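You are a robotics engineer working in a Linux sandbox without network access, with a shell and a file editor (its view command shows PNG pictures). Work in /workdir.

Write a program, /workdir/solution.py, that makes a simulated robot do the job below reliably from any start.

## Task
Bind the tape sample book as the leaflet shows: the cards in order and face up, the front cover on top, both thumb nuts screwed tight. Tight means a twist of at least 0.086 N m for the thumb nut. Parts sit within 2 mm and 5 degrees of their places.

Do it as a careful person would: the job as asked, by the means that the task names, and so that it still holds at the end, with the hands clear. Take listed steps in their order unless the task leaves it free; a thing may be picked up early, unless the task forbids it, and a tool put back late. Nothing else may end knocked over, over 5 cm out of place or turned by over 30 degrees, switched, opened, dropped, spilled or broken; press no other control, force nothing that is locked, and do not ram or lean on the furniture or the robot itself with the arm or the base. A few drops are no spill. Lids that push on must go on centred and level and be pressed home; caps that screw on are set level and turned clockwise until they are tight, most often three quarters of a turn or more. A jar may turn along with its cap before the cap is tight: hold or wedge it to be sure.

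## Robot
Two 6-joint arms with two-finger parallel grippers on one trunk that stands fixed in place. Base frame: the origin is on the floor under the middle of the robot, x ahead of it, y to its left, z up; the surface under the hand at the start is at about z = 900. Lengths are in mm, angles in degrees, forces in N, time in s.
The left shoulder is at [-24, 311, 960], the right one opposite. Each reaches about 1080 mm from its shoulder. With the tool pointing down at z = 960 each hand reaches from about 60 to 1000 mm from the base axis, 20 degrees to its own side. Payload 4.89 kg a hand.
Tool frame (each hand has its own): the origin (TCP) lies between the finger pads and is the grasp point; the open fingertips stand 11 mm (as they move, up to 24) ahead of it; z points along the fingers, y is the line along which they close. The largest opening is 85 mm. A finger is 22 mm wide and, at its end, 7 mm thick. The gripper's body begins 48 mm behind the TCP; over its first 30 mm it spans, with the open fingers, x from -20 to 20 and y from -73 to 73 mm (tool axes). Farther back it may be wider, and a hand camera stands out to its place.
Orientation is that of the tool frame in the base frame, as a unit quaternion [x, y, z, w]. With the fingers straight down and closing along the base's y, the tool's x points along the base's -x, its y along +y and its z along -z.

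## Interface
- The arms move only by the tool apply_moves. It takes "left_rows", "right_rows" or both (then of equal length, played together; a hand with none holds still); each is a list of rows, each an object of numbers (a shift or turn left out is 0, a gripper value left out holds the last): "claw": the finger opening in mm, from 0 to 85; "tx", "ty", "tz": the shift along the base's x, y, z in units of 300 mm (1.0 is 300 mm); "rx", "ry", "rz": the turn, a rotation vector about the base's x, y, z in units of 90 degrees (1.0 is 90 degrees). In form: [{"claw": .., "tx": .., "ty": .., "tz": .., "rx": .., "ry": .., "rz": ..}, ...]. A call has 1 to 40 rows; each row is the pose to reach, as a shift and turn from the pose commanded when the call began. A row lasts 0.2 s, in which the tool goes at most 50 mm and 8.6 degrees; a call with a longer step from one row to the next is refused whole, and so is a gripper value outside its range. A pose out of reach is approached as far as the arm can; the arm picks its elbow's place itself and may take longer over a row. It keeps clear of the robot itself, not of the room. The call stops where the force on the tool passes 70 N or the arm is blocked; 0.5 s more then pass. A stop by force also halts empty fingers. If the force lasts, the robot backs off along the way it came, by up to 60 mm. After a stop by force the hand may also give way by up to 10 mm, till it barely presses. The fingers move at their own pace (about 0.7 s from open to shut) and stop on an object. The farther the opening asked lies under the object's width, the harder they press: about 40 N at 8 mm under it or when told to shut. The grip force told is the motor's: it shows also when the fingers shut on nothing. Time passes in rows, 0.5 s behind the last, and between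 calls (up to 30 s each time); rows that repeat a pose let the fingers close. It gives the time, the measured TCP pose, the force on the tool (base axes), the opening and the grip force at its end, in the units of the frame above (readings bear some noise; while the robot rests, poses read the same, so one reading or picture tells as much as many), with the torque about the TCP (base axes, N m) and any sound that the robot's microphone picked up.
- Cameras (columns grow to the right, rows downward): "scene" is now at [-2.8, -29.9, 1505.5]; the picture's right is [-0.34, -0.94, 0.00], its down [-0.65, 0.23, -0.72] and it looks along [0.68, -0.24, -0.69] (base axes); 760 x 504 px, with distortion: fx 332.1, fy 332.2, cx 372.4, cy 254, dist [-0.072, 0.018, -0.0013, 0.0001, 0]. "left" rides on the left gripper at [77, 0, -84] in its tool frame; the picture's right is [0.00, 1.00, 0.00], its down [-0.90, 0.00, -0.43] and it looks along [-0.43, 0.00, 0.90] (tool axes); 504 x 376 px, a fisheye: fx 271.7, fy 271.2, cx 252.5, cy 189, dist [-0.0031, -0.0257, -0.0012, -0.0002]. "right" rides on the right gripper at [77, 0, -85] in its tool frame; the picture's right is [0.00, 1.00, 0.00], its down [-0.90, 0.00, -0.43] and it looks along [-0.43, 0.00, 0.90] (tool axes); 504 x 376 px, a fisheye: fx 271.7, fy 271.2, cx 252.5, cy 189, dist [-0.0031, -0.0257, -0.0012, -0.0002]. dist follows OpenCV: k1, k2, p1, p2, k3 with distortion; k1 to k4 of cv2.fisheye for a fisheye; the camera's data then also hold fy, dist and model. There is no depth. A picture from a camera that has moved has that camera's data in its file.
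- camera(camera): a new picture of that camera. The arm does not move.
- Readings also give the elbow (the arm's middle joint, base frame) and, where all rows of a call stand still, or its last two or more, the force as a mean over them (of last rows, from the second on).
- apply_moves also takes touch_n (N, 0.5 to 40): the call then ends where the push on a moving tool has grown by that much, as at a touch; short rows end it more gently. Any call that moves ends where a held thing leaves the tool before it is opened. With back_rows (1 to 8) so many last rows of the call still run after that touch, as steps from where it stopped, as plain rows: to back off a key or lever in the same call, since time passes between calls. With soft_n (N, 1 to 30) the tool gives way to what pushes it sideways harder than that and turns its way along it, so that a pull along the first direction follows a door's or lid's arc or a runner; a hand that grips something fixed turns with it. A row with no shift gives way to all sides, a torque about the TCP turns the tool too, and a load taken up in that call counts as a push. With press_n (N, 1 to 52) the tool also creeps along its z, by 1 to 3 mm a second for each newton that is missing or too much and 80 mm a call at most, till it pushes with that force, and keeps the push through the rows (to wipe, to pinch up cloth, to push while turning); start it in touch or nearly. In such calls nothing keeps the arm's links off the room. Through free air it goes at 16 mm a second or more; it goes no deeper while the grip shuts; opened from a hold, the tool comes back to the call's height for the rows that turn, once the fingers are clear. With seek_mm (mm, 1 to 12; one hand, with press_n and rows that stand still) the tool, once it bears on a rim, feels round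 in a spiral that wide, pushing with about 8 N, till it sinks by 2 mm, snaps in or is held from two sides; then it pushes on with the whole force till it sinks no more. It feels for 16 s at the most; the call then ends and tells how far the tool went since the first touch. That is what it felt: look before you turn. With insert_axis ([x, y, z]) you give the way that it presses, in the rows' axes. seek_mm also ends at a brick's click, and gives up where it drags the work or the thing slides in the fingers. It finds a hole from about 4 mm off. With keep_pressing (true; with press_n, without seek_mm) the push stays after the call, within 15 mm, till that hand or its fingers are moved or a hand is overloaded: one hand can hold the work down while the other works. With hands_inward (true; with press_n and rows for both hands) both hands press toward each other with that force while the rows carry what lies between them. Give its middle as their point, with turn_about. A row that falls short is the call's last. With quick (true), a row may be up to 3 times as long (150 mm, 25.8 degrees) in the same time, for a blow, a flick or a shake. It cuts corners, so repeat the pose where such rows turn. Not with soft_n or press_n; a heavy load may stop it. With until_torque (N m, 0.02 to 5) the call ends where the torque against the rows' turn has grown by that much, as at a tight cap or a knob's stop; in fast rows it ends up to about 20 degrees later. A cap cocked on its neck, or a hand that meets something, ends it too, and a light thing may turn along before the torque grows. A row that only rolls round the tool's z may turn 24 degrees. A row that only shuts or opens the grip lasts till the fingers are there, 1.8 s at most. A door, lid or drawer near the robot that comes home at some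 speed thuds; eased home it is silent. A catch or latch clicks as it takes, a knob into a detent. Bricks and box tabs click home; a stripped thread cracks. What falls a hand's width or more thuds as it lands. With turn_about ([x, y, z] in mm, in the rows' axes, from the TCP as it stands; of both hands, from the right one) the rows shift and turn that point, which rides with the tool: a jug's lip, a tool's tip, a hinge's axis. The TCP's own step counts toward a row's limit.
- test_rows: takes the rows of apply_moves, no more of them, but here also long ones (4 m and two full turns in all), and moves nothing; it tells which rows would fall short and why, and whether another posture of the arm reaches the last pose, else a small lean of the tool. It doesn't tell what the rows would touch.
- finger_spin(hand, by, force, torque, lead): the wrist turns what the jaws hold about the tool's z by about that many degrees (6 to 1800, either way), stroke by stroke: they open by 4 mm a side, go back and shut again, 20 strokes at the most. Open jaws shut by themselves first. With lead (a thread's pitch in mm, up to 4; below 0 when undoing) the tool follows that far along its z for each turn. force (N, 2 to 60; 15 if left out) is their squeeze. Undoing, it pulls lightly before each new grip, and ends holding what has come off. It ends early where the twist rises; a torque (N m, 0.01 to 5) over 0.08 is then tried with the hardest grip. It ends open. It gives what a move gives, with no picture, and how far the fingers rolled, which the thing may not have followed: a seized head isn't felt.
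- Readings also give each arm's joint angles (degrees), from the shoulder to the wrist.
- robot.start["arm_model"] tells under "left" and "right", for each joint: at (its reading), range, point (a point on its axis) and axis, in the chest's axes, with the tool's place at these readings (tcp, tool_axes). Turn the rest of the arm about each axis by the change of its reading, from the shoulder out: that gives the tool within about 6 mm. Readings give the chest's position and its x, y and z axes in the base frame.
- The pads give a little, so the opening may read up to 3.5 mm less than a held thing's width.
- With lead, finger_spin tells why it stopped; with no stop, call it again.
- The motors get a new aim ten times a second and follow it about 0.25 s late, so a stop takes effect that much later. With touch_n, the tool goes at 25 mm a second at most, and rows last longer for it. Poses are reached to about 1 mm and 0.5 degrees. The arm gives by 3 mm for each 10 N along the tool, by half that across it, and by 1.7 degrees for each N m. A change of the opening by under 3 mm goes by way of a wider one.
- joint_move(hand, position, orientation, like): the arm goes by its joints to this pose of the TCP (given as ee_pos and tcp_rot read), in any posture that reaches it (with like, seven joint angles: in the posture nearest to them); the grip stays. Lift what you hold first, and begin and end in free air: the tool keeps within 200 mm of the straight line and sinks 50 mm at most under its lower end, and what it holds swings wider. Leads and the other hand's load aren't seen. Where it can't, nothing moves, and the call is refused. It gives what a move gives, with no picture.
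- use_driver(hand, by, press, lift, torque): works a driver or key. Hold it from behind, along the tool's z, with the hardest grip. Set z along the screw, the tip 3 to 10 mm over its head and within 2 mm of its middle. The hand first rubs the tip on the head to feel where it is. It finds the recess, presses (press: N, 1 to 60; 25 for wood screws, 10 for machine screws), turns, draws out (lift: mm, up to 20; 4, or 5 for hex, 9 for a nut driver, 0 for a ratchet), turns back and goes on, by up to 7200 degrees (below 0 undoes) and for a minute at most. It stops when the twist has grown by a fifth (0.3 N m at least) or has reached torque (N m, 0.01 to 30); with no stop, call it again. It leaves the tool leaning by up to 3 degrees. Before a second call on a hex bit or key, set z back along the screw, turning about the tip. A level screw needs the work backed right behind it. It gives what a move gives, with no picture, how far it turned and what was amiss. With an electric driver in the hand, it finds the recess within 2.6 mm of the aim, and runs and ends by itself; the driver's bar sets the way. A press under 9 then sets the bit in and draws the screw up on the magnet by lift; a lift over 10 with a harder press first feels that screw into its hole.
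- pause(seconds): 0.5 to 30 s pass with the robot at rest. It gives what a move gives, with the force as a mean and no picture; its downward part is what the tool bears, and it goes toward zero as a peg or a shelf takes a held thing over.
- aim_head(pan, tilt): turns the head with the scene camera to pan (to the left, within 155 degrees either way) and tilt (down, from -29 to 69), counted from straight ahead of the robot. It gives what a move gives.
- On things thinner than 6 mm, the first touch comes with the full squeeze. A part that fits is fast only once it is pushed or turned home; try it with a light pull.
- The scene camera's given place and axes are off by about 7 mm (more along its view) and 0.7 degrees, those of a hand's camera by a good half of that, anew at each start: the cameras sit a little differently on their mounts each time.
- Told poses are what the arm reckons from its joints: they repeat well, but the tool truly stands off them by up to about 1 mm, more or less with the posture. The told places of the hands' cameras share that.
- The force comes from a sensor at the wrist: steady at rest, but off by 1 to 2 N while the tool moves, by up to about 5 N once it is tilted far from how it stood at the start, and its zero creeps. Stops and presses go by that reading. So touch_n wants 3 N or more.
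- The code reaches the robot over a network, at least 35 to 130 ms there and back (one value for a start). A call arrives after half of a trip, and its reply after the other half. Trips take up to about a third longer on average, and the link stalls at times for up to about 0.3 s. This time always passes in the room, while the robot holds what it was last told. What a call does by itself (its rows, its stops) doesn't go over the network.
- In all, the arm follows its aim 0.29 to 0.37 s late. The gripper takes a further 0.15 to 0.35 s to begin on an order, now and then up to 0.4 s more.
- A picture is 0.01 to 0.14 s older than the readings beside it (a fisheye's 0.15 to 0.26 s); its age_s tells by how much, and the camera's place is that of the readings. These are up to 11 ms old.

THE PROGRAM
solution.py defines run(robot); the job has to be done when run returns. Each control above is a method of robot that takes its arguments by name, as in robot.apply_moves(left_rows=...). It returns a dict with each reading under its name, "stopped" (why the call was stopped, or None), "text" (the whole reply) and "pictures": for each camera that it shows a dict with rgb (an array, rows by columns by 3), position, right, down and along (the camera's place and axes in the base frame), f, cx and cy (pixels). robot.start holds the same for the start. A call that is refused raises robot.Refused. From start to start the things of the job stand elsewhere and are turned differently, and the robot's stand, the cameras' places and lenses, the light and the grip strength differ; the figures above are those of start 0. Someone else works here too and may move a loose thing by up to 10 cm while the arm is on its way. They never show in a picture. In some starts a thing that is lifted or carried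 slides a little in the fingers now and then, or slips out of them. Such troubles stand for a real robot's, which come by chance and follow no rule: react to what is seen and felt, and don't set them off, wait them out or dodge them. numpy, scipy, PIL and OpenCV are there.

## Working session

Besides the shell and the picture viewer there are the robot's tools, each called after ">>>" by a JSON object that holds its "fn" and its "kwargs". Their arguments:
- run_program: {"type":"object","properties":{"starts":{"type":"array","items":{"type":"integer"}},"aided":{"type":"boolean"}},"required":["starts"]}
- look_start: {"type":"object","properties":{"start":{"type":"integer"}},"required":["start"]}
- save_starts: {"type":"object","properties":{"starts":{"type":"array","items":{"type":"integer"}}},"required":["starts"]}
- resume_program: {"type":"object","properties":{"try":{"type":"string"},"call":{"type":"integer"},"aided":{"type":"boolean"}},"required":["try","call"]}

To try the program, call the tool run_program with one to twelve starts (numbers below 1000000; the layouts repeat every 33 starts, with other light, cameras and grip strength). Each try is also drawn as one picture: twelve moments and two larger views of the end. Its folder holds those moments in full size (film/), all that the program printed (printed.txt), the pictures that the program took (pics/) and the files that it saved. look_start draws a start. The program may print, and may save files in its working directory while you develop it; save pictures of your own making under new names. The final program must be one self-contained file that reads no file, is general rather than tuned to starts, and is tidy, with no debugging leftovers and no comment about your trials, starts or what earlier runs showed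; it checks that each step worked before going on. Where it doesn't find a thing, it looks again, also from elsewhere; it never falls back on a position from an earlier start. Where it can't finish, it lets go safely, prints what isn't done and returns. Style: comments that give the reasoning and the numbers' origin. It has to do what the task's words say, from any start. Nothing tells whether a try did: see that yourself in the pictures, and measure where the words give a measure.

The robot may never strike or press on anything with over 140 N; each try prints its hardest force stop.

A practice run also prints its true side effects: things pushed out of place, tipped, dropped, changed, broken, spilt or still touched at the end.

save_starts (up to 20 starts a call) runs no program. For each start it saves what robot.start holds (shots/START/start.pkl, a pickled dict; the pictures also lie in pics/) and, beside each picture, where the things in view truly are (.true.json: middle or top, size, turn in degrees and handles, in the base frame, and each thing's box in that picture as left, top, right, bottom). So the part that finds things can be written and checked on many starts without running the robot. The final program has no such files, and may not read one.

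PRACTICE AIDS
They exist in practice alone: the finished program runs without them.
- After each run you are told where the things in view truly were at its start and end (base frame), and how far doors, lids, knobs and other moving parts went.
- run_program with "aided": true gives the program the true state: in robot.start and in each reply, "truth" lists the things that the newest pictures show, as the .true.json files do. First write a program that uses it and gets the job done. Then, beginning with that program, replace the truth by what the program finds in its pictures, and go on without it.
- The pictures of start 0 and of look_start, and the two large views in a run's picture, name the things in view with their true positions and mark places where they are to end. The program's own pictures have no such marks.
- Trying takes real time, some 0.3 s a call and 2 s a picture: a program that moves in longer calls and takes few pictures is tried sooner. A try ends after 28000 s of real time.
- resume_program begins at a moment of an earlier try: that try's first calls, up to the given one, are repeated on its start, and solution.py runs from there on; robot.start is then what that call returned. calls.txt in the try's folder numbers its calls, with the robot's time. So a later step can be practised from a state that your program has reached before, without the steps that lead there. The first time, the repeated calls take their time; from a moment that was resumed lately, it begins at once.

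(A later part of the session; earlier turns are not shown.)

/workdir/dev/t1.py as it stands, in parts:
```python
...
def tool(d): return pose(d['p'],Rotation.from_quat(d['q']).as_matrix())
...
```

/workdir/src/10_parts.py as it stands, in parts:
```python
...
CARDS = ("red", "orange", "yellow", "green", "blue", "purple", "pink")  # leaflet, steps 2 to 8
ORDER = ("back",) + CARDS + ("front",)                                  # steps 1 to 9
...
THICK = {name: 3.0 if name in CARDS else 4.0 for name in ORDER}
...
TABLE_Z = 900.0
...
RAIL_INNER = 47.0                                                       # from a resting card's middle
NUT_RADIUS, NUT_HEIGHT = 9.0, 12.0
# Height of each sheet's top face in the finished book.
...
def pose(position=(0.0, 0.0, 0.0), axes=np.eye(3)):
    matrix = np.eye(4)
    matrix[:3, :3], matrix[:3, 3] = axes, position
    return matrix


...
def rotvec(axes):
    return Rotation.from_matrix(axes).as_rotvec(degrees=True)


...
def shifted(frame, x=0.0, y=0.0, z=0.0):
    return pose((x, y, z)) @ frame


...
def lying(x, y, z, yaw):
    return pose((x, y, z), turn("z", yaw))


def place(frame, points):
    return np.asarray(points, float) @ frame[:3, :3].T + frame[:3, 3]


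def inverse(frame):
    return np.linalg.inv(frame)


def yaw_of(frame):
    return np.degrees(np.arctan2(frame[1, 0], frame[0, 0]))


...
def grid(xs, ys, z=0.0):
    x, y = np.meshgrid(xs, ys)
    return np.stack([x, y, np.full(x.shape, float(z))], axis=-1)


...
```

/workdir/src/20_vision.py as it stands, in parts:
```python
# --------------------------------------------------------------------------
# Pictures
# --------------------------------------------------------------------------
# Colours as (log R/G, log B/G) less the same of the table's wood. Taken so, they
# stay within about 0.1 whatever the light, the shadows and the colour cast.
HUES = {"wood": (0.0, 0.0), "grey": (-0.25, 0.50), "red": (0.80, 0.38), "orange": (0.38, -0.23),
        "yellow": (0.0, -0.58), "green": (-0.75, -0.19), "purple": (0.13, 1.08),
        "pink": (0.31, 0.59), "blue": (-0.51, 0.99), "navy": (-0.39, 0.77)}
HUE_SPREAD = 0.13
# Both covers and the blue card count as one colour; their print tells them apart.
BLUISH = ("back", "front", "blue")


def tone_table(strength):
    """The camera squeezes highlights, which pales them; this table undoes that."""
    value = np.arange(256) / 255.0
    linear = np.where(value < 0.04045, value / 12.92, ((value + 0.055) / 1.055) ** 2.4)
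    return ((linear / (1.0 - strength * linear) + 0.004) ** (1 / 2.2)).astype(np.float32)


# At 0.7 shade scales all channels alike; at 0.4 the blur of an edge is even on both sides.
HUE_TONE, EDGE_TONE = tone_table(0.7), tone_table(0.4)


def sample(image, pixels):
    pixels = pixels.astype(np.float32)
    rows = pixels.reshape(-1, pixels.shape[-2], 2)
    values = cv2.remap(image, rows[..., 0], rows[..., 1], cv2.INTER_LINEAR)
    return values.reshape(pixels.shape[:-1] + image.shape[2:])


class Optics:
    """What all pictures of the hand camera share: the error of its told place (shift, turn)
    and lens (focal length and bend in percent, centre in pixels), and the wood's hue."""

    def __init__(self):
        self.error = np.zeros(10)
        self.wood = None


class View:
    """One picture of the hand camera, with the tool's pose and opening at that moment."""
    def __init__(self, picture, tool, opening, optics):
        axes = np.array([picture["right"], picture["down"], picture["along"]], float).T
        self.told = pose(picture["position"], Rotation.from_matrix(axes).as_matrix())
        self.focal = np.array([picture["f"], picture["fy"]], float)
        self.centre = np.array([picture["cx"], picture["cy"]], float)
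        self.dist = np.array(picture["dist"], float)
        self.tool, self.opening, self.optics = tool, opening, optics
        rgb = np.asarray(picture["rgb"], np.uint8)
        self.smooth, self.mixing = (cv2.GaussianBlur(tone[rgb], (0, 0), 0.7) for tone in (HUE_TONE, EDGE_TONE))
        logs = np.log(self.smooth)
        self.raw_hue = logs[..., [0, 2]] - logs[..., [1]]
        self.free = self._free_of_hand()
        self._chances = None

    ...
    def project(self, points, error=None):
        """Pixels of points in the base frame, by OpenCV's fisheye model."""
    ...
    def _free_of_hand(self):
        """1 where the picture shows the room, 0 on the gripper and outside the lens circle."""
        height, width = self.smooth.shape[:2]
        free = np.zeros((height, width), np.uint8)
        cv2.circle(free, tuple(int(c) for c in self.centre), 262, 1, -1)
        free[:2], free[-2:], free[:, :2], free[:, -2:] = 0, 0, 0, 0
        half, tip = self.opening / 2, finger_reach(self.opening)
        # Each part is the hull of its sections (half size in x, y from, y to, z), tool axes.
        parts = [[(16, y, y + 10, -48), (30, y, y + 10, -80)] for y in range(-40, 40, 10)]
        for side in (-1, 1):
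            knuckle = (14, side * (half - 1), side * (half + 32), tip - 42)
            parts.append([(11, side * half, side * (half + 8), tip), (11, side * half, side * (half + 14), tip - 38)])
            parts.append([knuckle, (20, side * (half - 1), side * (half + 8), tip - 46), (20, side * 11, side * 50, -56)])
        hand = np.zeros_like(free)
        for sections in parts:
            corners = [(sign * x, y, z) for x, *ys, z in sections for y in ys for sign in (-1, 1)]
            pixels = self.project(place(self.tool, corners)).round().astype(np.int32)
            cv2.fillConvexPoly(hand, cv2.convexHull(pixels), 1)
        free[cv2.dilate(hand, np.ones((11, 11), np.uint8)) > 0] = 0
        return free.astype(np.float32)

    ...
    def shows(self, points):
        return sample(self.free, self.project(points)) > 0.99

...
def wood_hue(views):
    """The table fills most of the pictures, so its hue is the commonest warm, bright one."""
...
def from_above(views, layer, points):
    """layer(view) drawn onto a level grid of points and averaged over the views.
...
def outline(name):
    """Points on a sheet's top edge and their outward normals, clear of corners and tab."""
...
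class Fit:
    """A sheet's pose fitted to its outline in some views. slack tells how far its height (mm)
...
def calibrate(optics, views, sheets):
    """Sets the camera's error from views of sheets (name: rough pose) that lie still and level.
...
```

```bash
cd /workdir
head -30 dev/t1.py; cat > dev/lib.py <<'EOF'
import glob, pickle, os
os.chdir('/workdir')
exec(''.join(open(f).read() for f in sorted(glob.glob('/workdir/src/*.py'))))
np.set_printoptions(precision=2, suppress=True, linewidth=200)
def tool_of(d): return d['tool'] if 'tool' in d else pose(d['p'], Rotation.from_quat(d['q']).as_matrix())
def tpose(t, n): return lying(t['centre'][0], t['centre'][1], t['foot_top_z'][0] + THICK[n], t['yaw']) @ pose((0, 3.5 * (n in CARDS), 0))
def dataset(s):
    f = f'/tmp/ds{s}.pkl'
    D = pickle.load(open(f'runs/005_start{s}/D.pkl', 'rb')); T = {}; nuts = []
    for d in D:
        for t in d['truth']:
            T[t['name'].split()[0]] = t
            if t['name'] == 'thumb nut' and t['centre'] not in nuts: nuts.append(t['centre'])
    o = Optics(); V = [View(d['pic'], tool_of(d), d['w'], o) for d in D]
    o.wood = wood_hue(V[:4]); S = {n: tpose(T[n], n) for n in ORDER}
    if os.path.exists(f): o.error = pickle.load(open(f, 'rb'))
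    else:
        calibrate(o, V[:7], S); pickle.dump(o.error, open(f, 'wb'))
    return D, V, S, np.array(nuts)
EOF
cat > dev/n1.py <<'EOF'
exec(open('/workdir/dev/lib.py').read())
rows = []
for s in (0, 7, 24, 30):
    D, V, S, nuts = dataset(s)
    print(s, nuts.tolist(), [d['name'] for d in D][9:11], tool_of(D[9])[:3, 3])
    row = []
    for i, n in ((2, 0), (9, 0), (10, 1)):
        v = V[i]
        if i > 2: n = int(np.argmin(np.linalg.norm(nuts[:, :2] - v.tool[:2, 3], axis=1)))
        c = v.project(nuts[n].astype(float)).round().astype(int); h = 20 if i == 2 else 35
        crop = lambda im: cv2.resize(np.ascontiguousarray(im[c[1] - h:c[1] + h, c[0] - h:c[0] + h]), (200, 200), interpolation=cv2.INTER_NEAREST)
        hue = v.hue()
        row.append(crop(D[i]['pic']['rgb'])[..., ::-1])
        row.append(crop(np.clip(128 + 160 * np.dstack([hue[..., 1]] * 3), 0, 255).astype(np.uint8)))
        if i > 2: row.append(crop(np.clip(128 + 250 * np.dstack([hue[..., 0]] * 3), 0, 255).astype(np.uint8)))
    rows.append(np.hstack(row))
cv2.imwrite('/tmp/a.png', np.vstack(rows))
EOF
python3 dev/n1.py
```

```text
import pickle,time,sys
exec(open('/workdir/src/10_parts.py').read()+open('/workdir/src/20_vision.py').read())
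np.set_printoptions(precision=2,suppress=True,linewidth=170)
def tool(d): return pose(d['p'],Rotation.from_quat(d['q']).as_matrix())
def tpose(t,name):
    f=lying(t['centre'][0],t['centre'][1],904 if name=='back' else 914+THICK[name],t['yaw'])
    return f@pose((0,3.5,0)) if name in CARDS else f
if __name__=='__main__':
  for s in (0,7,24,30):
    D=pickle.load(open(f'runs/005_start{s}/D.pkl','rb'));T={}
    for d in D:
        for t in d['truth']: T[t['name'].split()[0]]=t
    o=Optics();V=[View(d['pic'],tool(d),d['w'],o) for d in D]
    o.wood=wood_hue(V[:4]);t0=time.time();print('==',s,o.wood)
    S={}
    for n in ORDER:
        f=find_sheet(V[:4],n,(250,1050,-620,-50),[904 if n=='back' else 917])
        if f is None: print(n,'NONE');continue
        e=inverse(tpose(T[n],n))@f.frame;S[n]=levelled(f.frame,904 if n=='back' else 914+THICK[n])
        print(n,e[:3,3].round(1),rotvec(e[:3,:3]).round(1),'%.2f'%f.share,end=' | ')
    print('t',time.time()-t0);t0=time.time()
    r=calibrate(o,V[:9],S);print('cal',r,o.error,time.time()-t0)
    for i,n in ((7,'back'),(8,'back'),(11,'yellow'),(12,'orange'),(13,'front')):
        f=Fit([V[i]],n,S[n],reach=6);e=inverse(tpose(T[n],n))@f.frame
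        print('  ',n,e[:3,3],rotvec(e[:3,:3]),'%.2f'%f.share,f.sides,'rms %.2f'%np.median(np.abs(f.edges[0].misses(f.frame))))
    if s==7:
        ims=[]
        for i,n in ((8,'back'),(12,'orange')):
            v=View(D[i]['pic'],tool(D[i]),D[i]['w'],o);f=Fit([v],n,S[n],reach=6)
            im=D[i]['pic']['rgb'].copy();im[v.free==0]=im[v.free==0]//2+np.array([0,70,0],np.uint8);im=cv2.resize(im,None,fx=1.5,fy=1.5)
0 [[598.0, -206.0, 906.0], [676.0, -137.0, 906.0]] ['n0', 'n1'] [ 623.2 -206.   964.7]
7 [[633.0, -314.0, 906.0], [506.0, -318.0, 906.0]] ['n0', 'n1'] [ 657.8 -313.9  964.9]
24 [[748.0, -228.0, 906.0], [763.0, -267.0, 906.0]] ['n0', 'n1'] [ 772.9 -227.8  964.7]
30 [[719.0, -278.0, 906.0], [732.0, -320.0, 906.0]] ['n0', 'n1'] [ 743.7 -278.1  964.6]
```

View /tmp/a.png

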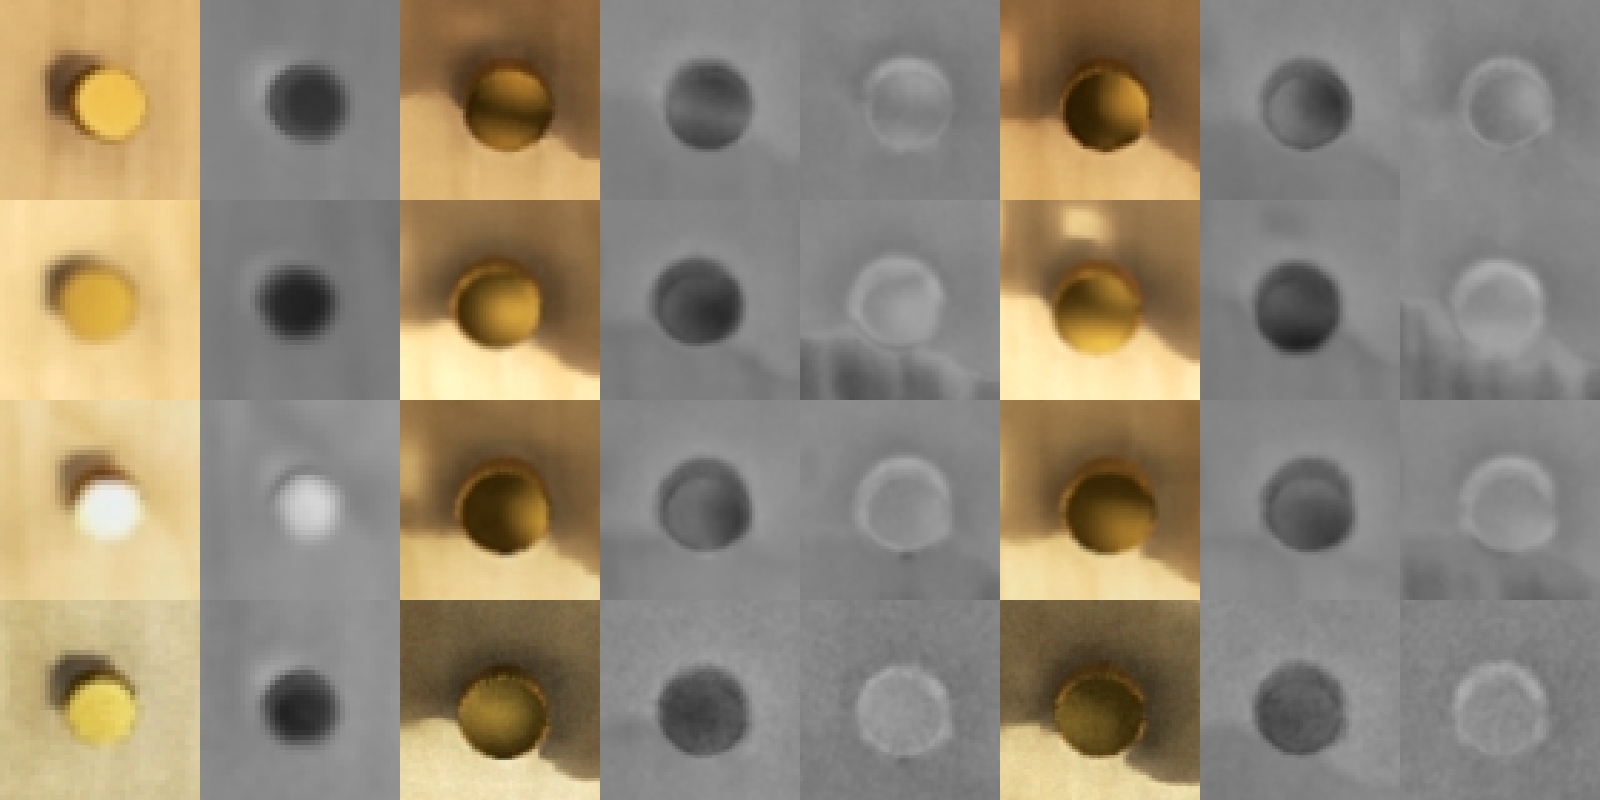

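```bash
cd /workdir && cat >> dev/lib.py <<'EOF'
import json
from PIL import Image
def load(run, n, opening=85, optics=None):
    j = json.load(open(f'{run}/pics/{n:03d}_right.json')); j['rgb'] = np.array(Image.open(f'{run}/pics/{n:03d}_right.png').convert('RGB'))
    s = 0.4289; c = np.sqrt(1 - s * s)
    cam = pose(j['position'], np.array([j['right'], j['down'], j['along']]).T)
    return View(j, cam @ inverse(MOUNT), opening, optics)
def numbers(run): return sorted(int(os.path.basename(f)[:3]) for f in glob.glob(f'{run}/pics/*_right.png'))
_d = pickle.load(open('shots/0/start.pkl', 'rb')); _p = _d['pictures']['right']
MOUNT = inverse(pose(_d['right_ee_pos'], Rotation.from_quat(_d['right_tcp_rot']).as_matrix())) @ pose(_p['position'], np.array([_p['right'], _p['down'], _p['along']]).T)
def things(s):
    T = []
    for c in ['scene', 'right', 'left']:
        for t in json.load(open(f'shots/{s % 33}/pics/000_{c}.true.json'))['things']:
            if not any(t['name'] == u['name'] and t['centre'] == u['centre'] for u in T): T.append(t)
    return T
EOF
cat > dev/c1.py <<'EOF'
exec(open('/workdir/dev/lib.py').read())
run = 'runs/008_start0'; N = numbers(run); print(N[:14], MOUNT[:3, 3]); print({k: v for k, v in json.load(open(f'{run}/pics/{N[3]:03d}_right.json')).items()})
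o = Optics(); V = [load(run, n, 85, o) for n in N[1:11]]
o.wood = wood_hue(V[:4]); T = {t['name'].split()[0]: t for t in things(0)}; S = {n: tpose(T[n], n) for n in ORDER}
for v in V: print(v.tool[:3, 3], '%.1f' % yaw_of(v.tool))
for use in (V[:7], V[:7] + V[7:9], V[4:7]):
    o.error = np.zeros(10)
    print('cal', calibrate(o, use, S), o.error)
    for i in range(9):
        out = []
        for n in ORDER:
            if V[i].shows(place(S[n], outline(n)[0])).mean() > .8:
                f = Fit([V[i]], n, S[n], slack=(0.1, 0.1), reach=6)
                if f.good: out.append('%s %.1f %.1f' % (n[:2], *(f.frame - S[n])[:2, 3]))
        print(' ', i, ' | '.join(out))
EOF
python3 dev/c1.py
```

```text
[0, 6, 8, 11, 13, 16, 18, 22, 26, 28, 35, 37, 39, 41] [ 77.    1.3 -84.3]
{'position': [602.6, -298.2, 1213.8], 'right': [0.0007, 1.0, 0.0004], 'down': [0.9023, -0.0008, 0.4311], 'along': [0.4311, -0.0001, -0.9023], 'f': 271.7, 'cx': 252.5, 'cy': 189.0, 'fy': 271.2, 'dist': [-0.0031, -0.0257, -0.0012, -0.0002], 'model': 'fisheye', 'age_s': 0.193}
[ 360.11 -299.59 1130.2 ] -180.0
[ 519.78 -300.71 1129.07] -180.0
[ 679.63 -299.53 1129.52] -180.0
[ 819.93 -299.75 1129.93] -180.0
[ 637.32 -265.85 1019.44] -180.0
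[ 635.01 -264.25 1019.96] 89.9
[ 637.62 -263.7  1019.39] -90.1
[ 640.08 -268.9   939.16] -179.6
[ 471.37 -226.46  975.67] 178.7
[ 639.88 -269.31  975.64] 179.8
cal 0.21094295071355623 [-4.02  1.55 -2.65 -0.29  0.02 -0.02  0.52 -0.06  0.09 -0.16]
  0 ba 2.0 0.9 | re -0.3 1.0 | ye -0.2 1.3 | pi 0.1 0.8
  1 ba 2.0 0.8 | re 0.1 1.1 | or 0.5 1.5 | ye 0.2 1.3 | bl 0.2 1.5 | pu 0.9 1.2 | pi 0.0 1.0 | fr 1.6 1.1
  2 ba -0.2 0.7 | or -0.0 1.4 | pu 0.6 1.3 | fr 0.6 0.9
  3 or 0.5 1.3 | gr 0.7 1.5 | pu 0.8 1.3 | fr 0.4 1.2
  4 ba 0.4 1.1
  5 ba 0.3 0.6 | re 0.1 1.0 | or 0.6 1.3
  6 ba 0.1 1.4 | re -0.0 1.0 | or 0.3 1.4 | pi -0.4 0.9 | fr 1.3 1.6
  7 ba 0.1 1.2
  8 re -0.3 1.1 | ye 0.0 0.8
cal 0.2175691217012046 [-4.18  1.74 -1.76 -0.27  0.03 -0.01  0.25 -0.01  0.01 -0.05]
  0 ba 1.9 1.0 | re -0.4 1.0 | ye -0.3 1.3 | pi -0.1 0.8
  1 ba 1.8 0.8 | re 0.0 1.1 | or 0.4 1.5 | ye 0.1 1.3 | bl 0.1 1.6 | pu 0.7 1.2 | pi -0.1 1.0 | fr 1.6 1.1
  2 ba -0.4 0.8 | or -0.1 1.3 | pu 0.5 1.3 | fr 0.5 0.9
  3 or 0.4 1.3 | gr 0.5 1.6 | pu 0.7 1.3 | fr 0.3 1.2
  4 ba 0.6 1.0
  5 ba 0.3 0.6 | re 0.2 1.0 | or 0.6 1.3
  6 ba 0.1 1.4 | re 0.0 1.0 | or 0.2 1.4 | pi -0.3 1.0 | fr 1.3 1.5
  7 ba 0.3 1.1
  8 re -0.2 1.0 | ye 0.1 0.9
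cal 0.17342473447271592 [-3.76  1.24 -0.51 -0.11 -0.06 -0.02  0.04  0.02  0.06 -1.12]
  0 ba 1.8 0.5 | re -0.5 0.7 | ye -0.3 1.2 | pi -0.1 0.6
  1 ba 1.8 0.5 | re 0.3 0.8 | or 0.4 1.2 | ye 0.3 1.3 | bl 0.4 1.1 | pu 0.9 0.9 | pi 0.0 0.9 | fr 1.6 0.8
  2 ba -0.2 0.6 | or -0.2 1.1 | pu 0.4 1.1 | fr 0.4 0.5
  3 or 0.6 1.1 | gr 0.7 0.9 | pu 0.9 1.3 | fr 0.5 0.8
  4 ba 0.6 1.1
  5 ba 0.2 0.8 | re 0.5 0.9 | or -0.1 1.5
  6 ba 0.2 1.3 | re 0.7 0.8 | or -0.2 1.5 | pi 0.3 1.2 | fr 1.1 1.5
  7 ba 0.3 1.3
  8 re -0.2 1.1 | ye 0.2 1.4
```

```bash
cd /workdir && cat > dev/c2.py <<'EOF'
exec(open('/workdir/dev/lib.py').read())
for s in (0, 7, 24, 30):
    D = pickle.load(open(f'runs/005_start{s}/D.pkl', 'rb')); print(s)
    for d in D[0:1] + D[3:8] + D[11:12]:
        p = d['pic']; t = tool_of(d); cam = pose(p['position'], np.array([p['right'], p['down'], p['along']]).T)
        m = inverse(t) @ cam
        print('  ', d['name'], '%.0f' % yaw_of(t), m[:3, 3], rotvec(m[:3, :3]), 'world', cam[:3, 3] - place(t, (77, 0, -84.5)))
EOF
python3 dev/c2.py
```

```text
0
   s360 180 [ 76.7    1.35 -84.1 ] [-20.06 -19.98  88.32] world [ 0.3   1.35 -0.4 ]
   s830 180 [ 77.35   0.89 -84.  ] [-20.13 -19.95  88.36] world [-0.26  0.89 -0.55]
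   c-90 90 [ 77.76  -0.12 -84.12] [-19.93 -19.93  88.4 ] world [-0.12  0.76 -0.38]
   c0 180 [ 77.03   0.85 -83.95] [-20.08 -19.96  88.39] world [-0.03  0.85 -0.55]
   c90 -90 [ 75.68   0.46 -83.91] [-19.99 -20.16  88.43] world [-0.46  1.32 -0.59]
   b980 180 [ 77.1    1.03 -84.  ] [-19.98 -19.99  88.31] world [-0.1   1.03 -0.5 ]
   yellow 179 [ 76.53   1.12 -84.26] [-19.91 -19.94  88.37] world [ 0.49  1.11 -0.24]
7
   s360 180 [ 77.23  -1.   -84.15] [-19.99 -20.02  88.33] world [-0.23 -1.   -0.35]
   s830 180 [ 77.41  -0.64 -84.44] [-20.14 -20.17  88.31] world [-0.4  -0.64 -0.13]
   c-90 90 [ 75.9   -0.31 -84.4 ] [-20.05 -19.89  88.25] world [-0.32 -1.1  -0.1 ]
   c0 180 [ 77.    -0.69 -84.2 ] [-19.97 -20.05  88.28] world [ 0.   -0.69 -0.3 ]
   c90 -90 [ 77.82   0.36 -84.39] [-19.9  -20.05  88.3 ] world [-0.36 -0.82 -0.11]
   b980 166 [ 76.85  -1.15 -84.03] [-20.09 -20.05  88.26] world [-0.14 -1.15 -0.47]
   yellow -174 [ 77.25  -1.24 -83.9 ] [-19.97 -19.98  88.39] world [-0.11 -1.25 -0.61]
24
   s360 180 [ 76.4   0.7 -84. ] [-20.03 -19.94  88.44] world [ 0.6  0.7 -0.5]
   s830 -180 [ 76.46   1.37 -84.07] [-20.02 -20.1   88.49] world [ 0.6   1.37 -0.33]
   c-90 90 [ 77.7    0.94 -83.8 ] [-19.88 -20.13  88.43] world [ 0.94  0.7  -0.7 ]
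   c0 180 [ 76.33   0.88 -84.15] [-19.9 -20.   88.4] world [ 0.67  0.88 -0.35]
   c90 -90 [ 75.95  -0.54 -84.13] [-19.95 -20.03  88.48] world [ 0.53  1.06 -0.37]
   b980 -146 [ 75.79   0.08 -84.29] [-20.   -20.01  88.39] world [ 0.96  0.75 -0.21]
   yellow 172 [ 76.09   0.9  -84.25] [-19.91 -19.97  88.41] world [ 1.02  0.77 -0.25]
30
   s360 -180 [ 76.03  -0.37 -84.25] [-19.94 -19.94  88.33] world [ 0.97 -0.37 -0.25]
   s830 180 [ 76.22  -0.95 -84.17] [-19.97 -20.04  88.29] world [ 0.82 -0.95 -0.19]
   c-90 90 [ 76.42   0.89 -84.09] [-20.01 -20.    88.32] world [ 0.89 -0.58 -0.41]
   c0 -180 [ 76.    -0.52 -84.1 ] [-19.96 -19.94  88.41] world [ 1.   -0.51 -0.4 ]
   c90 -90 [ 77.54  -0.99 -84.18] [-20.08 -20.    88.34] world [ 0.99 -0.54 -0.32]
   b980 97 [ 76.43   0.86 -84.37] [-20.01 -19.99  88.36] world [ 0.92 -0.45 -0.13]
   yellow 167 [ 75.83  -0.16 -83.95] [-19.98 -20.02  88.43] world [ 1.1  -0.42 -0.55]
```

```bash
cd /workdir
python3 - <<'EOF'
p='/workdir/src/20_vision.py'; s=open(p).read()
s=s.replace('''        self.told = pose(picture["position"], Rotation.from_matrix(axes).as_matrix())
''','''        # The picture's own position stands about 1 mm off the TCP's readings, which the moves
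        # go by. So the camera is placed from the TCP, at its told mount (camera axes here).
        self.told = pose(tool[:3, 3] + axes @ (0.0, -33.2, -109.1), Rotation.from_matrix(axes).as_matrix())
''')
s=s.replace('''        parts = [[(16, y, y + 10, -48), (30, y, y + 10, -80)] for y in range(-40, 40, 10)]
''','''        parts = [[(12, y, y + 10, -48), (26, y, y + 10, -80)] for y in range(-40, 40, 10)]
''')
s+='''
# --------------------------------------------------------------------------
# Finding nuts. A nut's frame lies in the middle of its underside, z up.
# --------------------------------------------------------------------------
def brass(view):
    """Brass is a deeper yellow than the wood, by 0.2 to 0.6 on this scale."""
    hue = view.hue()
    return (0.5 * hue[..., 0] - hue[..., 1]).astype(np.float32)


def rough_nuts(views, window):
    """Places within window where a disc of a nut's size stands out, the clearest first."""
    step = 1.5
    points = grid(np.arange(window[0], window[1], step), np.arange(window[2], window[3], step), TABLE_Z + 9.0)
    # A glare turns the top white, so any hue counts that is not the wood's.
    odd, _ = from_above(views, lambda view: np.clip(np.abs(brass(view)) / 0.3, 0, 1), points)
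    radius = np.linalg.norm(grid(np.arange(-21.0, 22.0, step), np.arange(-21.0, 22.0, step)), axis=-1)
    disc, ring = radius < NUT_RADIUS - 2, (radius > NUT_RADIUS + 5) & (radius < NUT_RADIUS + 11)
    score = cv2.filter2D(odd, -1, (disc / disc.sum() - ring / ring.sum()).astype(np.float32))
    found = []
    while len(found) < 30 and score.max() > 0.25:
        row, column = np.unravel_index(score.argmax(), score.shape)
        found.append(lying(*points[row, column, :2], TABLE_Z, 0.0))
        cv2.circle(score, (int(column), int(row)), int(16 / step), -1.0, -1)
    return found


class NutFit:
    """A nut's place fitted to its silhouette in one view. Its height and tilt stay as guessed."""

    def __init__(self, view, guess, reach=5.0):
        angles = np.radians(np.arange(0.0, 360.0, 6.0))
        normals = np.column_stack([np.cos(angles), np.sin(angles)])
        rims = np.vstack([np.column_stack([NUT_RADIUS * normals, np.full(len(angles), z)]) for z in (0.0, NUT_HEIGHT)])
        image, self.frame = brass(view), guess
        for search in (reach, reach / 2, 1.2, 1.2):
            # The silhouette's point for each direction in the picture is the farthest of both rims.
            pixels = view.project(place(self.frame, rims))
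            pixels = pixels[(normals @ pixels.T).argmax(1)]
            middle, *moved = view.project(place(self.frame, (0, 0, NUT_HEIGHT / 2)) + np.array([(0, 0, 0), (1, 0, 0), (0, 1, 0)]))
            per_mm = (np.array(moved) - middle).T
            limit = search * np.linalg.norm(per_mm, axis=0).mean()
            offsets = np.arange(-limit, limit + 0.01, 0.25)

            def profile(layer, shift):
                return sample(layer, pixels[:, None] + (offsets + shift)[:, None] * normals[:, None])

            fall = profile(image, -1.0) + profile(image, -2.0) - profile(image, 1.0) - profile(image, 2.0)
            shown = sample(view.free, pixels[None])[0] > 0.99
            fall *= profile(view.free, 2.0) > 0.99
            offset, found = offsets[fall.argmax(1)], shown & (fall.max(1) > 0.12)
            # Unknowns: the shift in x and y, and the swell by blur (pixels, hardly one).
            rows = np.column_stack([normals @ per_mm, np.ones(len(normals))])
            values = least_squares(lambda v: np.r_[(rows @ v - offset)[found], v * (0.02, 0.02, 3.0)], np.zeros(3),
                                   loss="cauchy", f_scale=max(0.6, limit / 4)).x
            self.frame = shifted(self.frame, *values[:2])
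        agree = found & (np.abs(rows @ values - offset) < 1.2)
        self.share = agree.sum() / max(shown.sum(), 1)
        self.good = agree.sum() >= 12 and self.share > 0.6
'''
open(p,'w').write(s)
EOF
rm -f /tmp/ds*.pkl; cat > dev/n2.py <<'EOF'
exec(open('/workdir/dev/lib.py').read())
import time
for s in (0, 7, 24, 30):
    D, V, S, nuts = dataset(s); print(s, V[0].optics.error)
    for i, n in ((7, 'back'), (8, 'back'), (11, 'yellow'), (12, 'orange'), (13, 'front')):
        f = Fit([V[i]], n, S[n], slack=(2, 1), reach=6); print('  ', n[:2], (f.frame - S[n])[:3, 3].round(1), end='')
    t = time.time(); R = rough_nuts(V[:4], (220, 1060, -640, -20)); d = [np.linalg.norm(nuts[:, :2] - r[:2, 3], axis=1).min() for r in R]
    print('\n   rough', len(R), [(i, round(x, 1)) for i, x in enumerate(d) if x < 10], '%.1f s' % (time.time() - t))
    for i in (9, 10, 4, 5, 6):
        for n in nuts:
            g = lying(n[0] + 2, n[1] - 2, 900, 0)
            if V[i].shows(g[None, None, :3, 3]).all():
                f = NutFit(V[i], g); print('  ', i, (f.frame[:2, 3] - n[:2]).round(1), '%.2f' % f.share, end='')
    print()
D = pickle.load(open('runs/009_start0/D.pkl', 'rb')); o = dataset(0)[1][0].optics; ims = []
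for d in D[1:9]:
    v = View(d['pic'], d['tool'], d['w'], o); T = d['truth']; T = T['things'] if isinstance(T, dict) else T
    n = np.array([t for t in T if t['name'] == 'thumb nut'][0]['centre'])
    z = 900 if n[2] < 910 else v.tool[2, 3] - 27.8
    f = NutFit(v, lying(n[0] + 1.5, n[1], z, 0), 3); print(d['name'], (f.frame[:2, 3] - n[:2]).round(1), (inverse(v.tool) @ f.frame)[:3, 3], '%.2f' % f.share, f.good)
    im = d['pic']['rgb'].copy(); im[v.free == 0] = im[v.free == 0] // 2 + np.array([0, 70, 0], np.uint8); ims.append(im[120:, 100:400])
v = load('runs/008_start0', 181, 52.1, o); im = np.array(Image.open('runs/008_start0/pics/181_right.png').convert('RGB')); im[v.free == 0] = im[v.free == 0] // 2 + np.array([0, 70, 0], np.uint8)
cv2.imwrite('/tmp/a.png', cv2.resize(np.hstack([ims[0], ims[5], im[120:, 100:400]])[..., ::-1], None, fx=1.6, fy=1.6))
EOF
python3 dev/n2.py
```

```text
0 [-4.03  1.87 -1.5  -0.24 -0.02 -0.03  0.28 -0.06 -0.17  0.04]
   ba [ 0.1 -0.2  1.3]   ba [ 0.3 -0.1  1.1]   ye [ 0.1 -0.1  0.1]   or [ 0.2 -0.7 -0.3]   fr [ 0.2 -0.9  0.4]
   rough 30 [(0, np.float64(0.5)), (1, np.float64(0.5))] 0.1 s
   9 [ 0.8 -0. ] 0.97   10 [ 0.1 -0.8] 0.95   10 [ 0.8 -0.4] 0.93   4 [-0.3 -0.3] 1.00   5 [1.5 2.5] 0.40   5 [3. 3.] 0.48   6 [-0.1  0.9] 1.00   6 [0.7 1. ] 1.00
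7 [ 1.6  -0.32 -3.55 -0.36 -0.11 -0.13 -0.07  0.   -0.26  0.48]
   ba [ 0.8 -0.1  0.8]   ba [ 0.6 -0.   0.4]   ye [ 0.2 -0.2  0.3]   or [ 1.1 -0.2  0.4]   fr [0.5 0.8 0.7]
   rough 30 [(0, np.float64(0.7)), (1, np.float64(1.1))] 0.1 s
   9 [0.4 0.4] 0.88   10 [2.4 0.5] 1.00   10 [0.9 0.2] 0.97   4 [-0.  -0.5] 1.00   5 [2.8 3.6] 0.48   5 [0.1 1.2] 1.00   6 [0.8 1.6] 1.00   6 [-0.2  0.4] 0.90
24 [ 3.06 -2.22  3.95  0.15  0.28  0.05 -0.23  0.04 -0.14  0.12]
   ba [ 0.7  0.3 -0.5]   ba [ 0.7  0.4 -0.2]   ye [-0.  -0.3 -0.1]   or [ 0.5 -0.6  0.1]   fr [ 0.1 -0.1 -0.5]
   rough 30 [(0, np.float64(0.5)), (1, np.float64(3.2))] 0.1 s
   9 [ 0.1 -0.3] 0.92   9 [ 0.2 -0.2] 1.00   10 [1.7 1.6] 0.43   10 [0.  0.5] 0.93   4 [0.2 1. ] 0.98   6 [0.5 1.1] 1.00
30 [-1.01 -1.16 -1.53 -0.   -0.11 -0.05  0.31 -0.19 -0.1   0.39]
   ba [0.5 0.1 0.5]   ba [0.6 0.2 0.5]   ye [ 0.1 -0.3 -0.4]   or [-0.1  0.  -0.5]   fr [0.7 0.6 0.5]
   rough 30 [(0, np.float64(0.7)), (1, np.float64(1.1))] 0.1 s
   9 [0.5 0.6] 0.92   9 [0.1 0.3] 1.00   10 [1.7 2.1] 0.47   10 [0.1 0.5] 0.88   4 [0.8 0.5] 1.00   4 [0.3 0.3] 1.00   5 [1.1 0.9] 1.00   5 [0.4 0.6] 1.00   6 [1.6 3.4] 0.62   6 [2.2 3.2] 0.47
nut960 [ 1.6 -0.2] [-1.11 -0.98 60.1 ] 1.00 True
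nut940 [1.8 0.1] [-1.77  0.44 39.7 ] 0.98 True
around [1.7 0.1] [-1.54  0.04 27.8 ] 1.00 True
gripped [1.9 0.3] [-1.79  0.18 27.8 ] 1.00 True
lifted [2.1 0.2] [-1.93  0.16 27.8 ] 1.00 True
above50 [ 1.2 -0.6] [-1.97  0.31 27.8 ] 1.00 True
above41 [-0.5 -0.1] [ 0.01 -0.03 27.8 ] 0.68 True
touch [ 1.7 -0.1] [-1.82  0.01 27.8 ] 1.00 True
```

View /tmp/a.png

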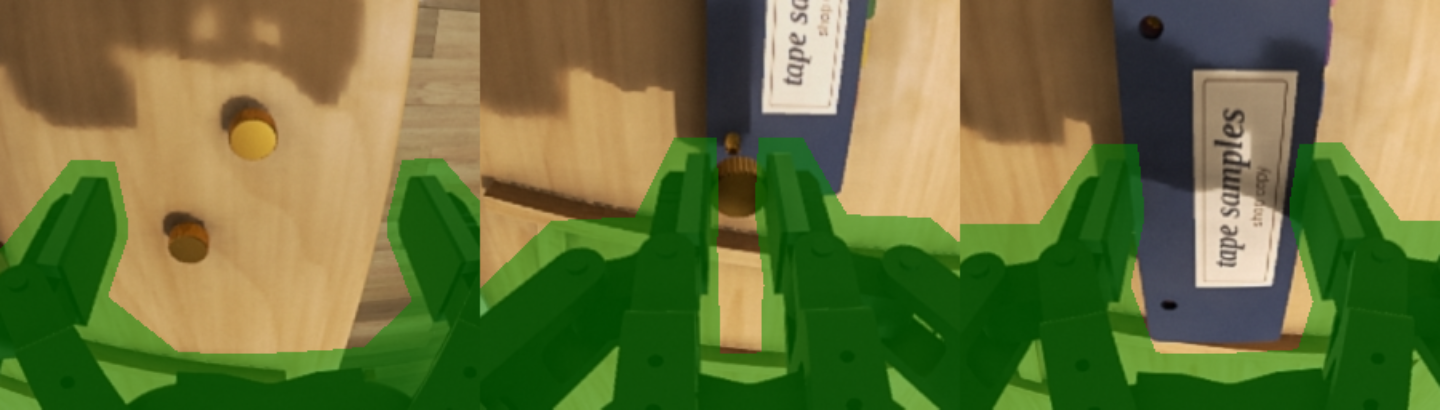

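```bash
cd /workdir && cat > dev/n3.py <<'EOF'
exec(open('/workdir/dev/lib.py').read())
D = pickle.load(open('runs/009_start0/D.pkl', 'rb')); o = dataset(0)[1][0].optics; ims = []
a = np.radians(np.arange(0, 361, 10))
for k, n in ((1, (621, -110, 900)), (1, (676, -137, 900)), (2, (621, -110, 900)), (5, (621, -110, 950)), (6, (690.3, -286.5, 950)), (13, (691, -282, 929))):
    d = D[k]; v = View(d['pic'], d['tool'], d['w'], o)
    c = v.project(np.array(n) + (0, 0, 6.)).round().astype(int); h = 36; m = 4
    im = cv2.resize(np.ascontiguousarray(d['pic']['rgb'][c[1] - h:c[1] + h, c[0] - h:c[0] + h]), None, fx=m, fy=m, interpolation=cv2.INTER_CUBIC)
    im = (255 * (im / 255) ** .6).astype(np.uint8); raw = im.copy()
    for z in (0, 12):
        p = v.project(np.column_stack([n[0] + 9 * np.cos(a), n[1] + 9 * np.sin(a), a * 0 + n[2] + z]))
        for q in ((p - c + h + .5) * m - .5).round().astype(int): cv2.circle(im, tuple(map(int, q)), 1, (0, 255, 255 * (z > 0)), -1)
    ims.append(np.vstack([raw, im]))
cv2.imwrite('/tmp/a.png', np.hstack(ims)[..., ::-1])
EOF
python3 dev/n3.py
```

```text
(no output)
```

View /tmp/a.png

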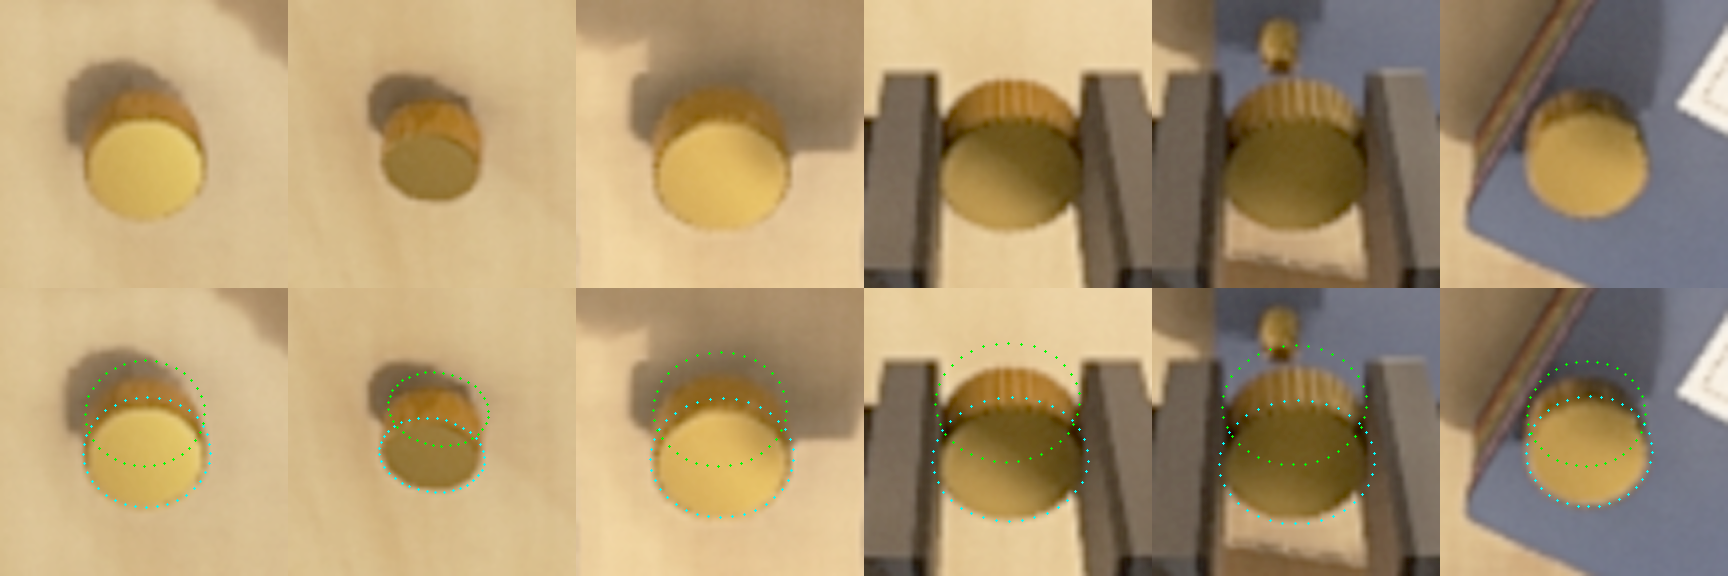

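```bash
cd /workdir && python3 - <<'EOF'
p='/workdir/src/20_vision.py'; s=open(p).read()
s=s.replace("np.column_stack([NUT_RADIUS * normals, np.full(len(angles), z)]) for z in (0.0, NUT_HEIGHT)])","np.column_stack([NUT_RADIUS * normals, np.full(len(angles), z)]) for z in (NUT_COLLAR, NUT_HEIGHT)])")
s=s.replace("[(12, y, y + 10, -48), (26, y, y + 10, -80)]","[(10, y, y + 10, -48), (24, y, y + 10, -80)]")
open(p,'w').write(s)
p='/workdir/src/10_parts.py'; s=open(p).read()
s=s.replace("NUT_RADIUS, NUT_HEIGHT = 9.0, 12.0","NUT_RADIUS, NUT_HEIGHT, NUT_COLLAR = 8.6, 12.0, 3.5                     # the knurled head sits on a collar")
open(p,'w').write(s)
EOF
cat > dev/n4.py <<'EOF'
exec(open('/workdir/dev/lib.py').read())
cases = []
for s in (0, 7, 24, 30):
    D, V, S, nuts = dataset(s)
    for i in (9, 10, 4, 5, 6):
        for n in nuts:
            if V[i].shows(np.array([[[n[0], n[1], 906]]])).all(): cases.append((V[i], lying(n[0], n[1], 900, 0)))
D = pickle.load(open('runs/009_start0/D.pkl', 'rb')); o = dataset(0)[1][0].optics
for k, n in ((1, (621, -110, 900)), (1, (676, -137, 900)), (2, (621, -110, 900)), (3, (621, -110, 900)), (5, (621, -110, 950))):
    cases.append((View(D[k]['pic'], D[k]['tool'], D[k]['w'], o), lying(*n, 0)))
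for NUT_RADIUS, NUT_COLLAR in itertools.product((8.3, 8.6, 8.9), (2.5, 3.5, 4.5)):
    F = [NutFit(v, shifted(g, 1.5, -1.5)) for v, g in cases]
    E = np.array([v.tool[:3, :3].T @ (f.frame - g)[:3, 3] for f, (v, g) in zip(F, cases)])[:, :2]
    print(NUT_RADIUS, NUT_COLLAR, 'share %.2f good %d/%d' % (np.mean([f.share for f in F]), sum(f.good for f in F), len(F)), 'mean', E.mean(0), 'sd', E.std(0), 'oblique', E[-5:, 0])
EOF
python3 dev/n4.py
```

```text
8.3 2.5 share 0.88 good 29/36 mean [-0.31  0.16] sd [0.69 0.55] oblique [-0.9  -0.44 -1.05 -0.92 -0.93]
8.3 3.5 share 0.88 good 29/36 mean [-0.04  0.1 ] sd [0.64 0.43] oblique [-0.68 -0.03 -0.76 -0.65 -0.59]
8.3 4.5 share 0.88 good 29/36 mean [0.22 0.04] sd [0.64 0.41] oblique [-0.46  0.42 -0.49 -0.33 -0.27]
8.6 2.5 share 0.87 good 29/36 mean [-0.32  0.2 ] sd [0.68 0.56] oblique [-0.91 -0.46 -1.05 -0.96 -0.92]
8.6 3.5 share 0.88 good 29/36 mean [-0.04  0.13] sd [0.64 0.44] oblique [-0.7  -0.01 -0.79 -0.66 -0.62]
8.6 4.5 share 0.88 good 29/36 mean [0.23 0.07] sd [0.64 0.39] oblique [-0.46  0.42 -0.51 -0.34 -0.28]
8.9 2.5 share 0.88 good 29/36 mean [-0.36  0.24] sd [0.71 0.64] oblique [-0.94 -0.49 -1.06 -0.98 -0.97]
8.9 3.5 share 0.88 good 29/36 mean [-0.07  0.14] sd [0.67 0.47] oblique [-0.71 -0.06 -0.79 -0.67 -0.62]
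8.9 4.5 share 0.89 good 29/36 mean [0.2  0.08] sd [0.68 0.4 ] oblique [-0.49  0.44 -0.55 -0.36 -0.29]
```

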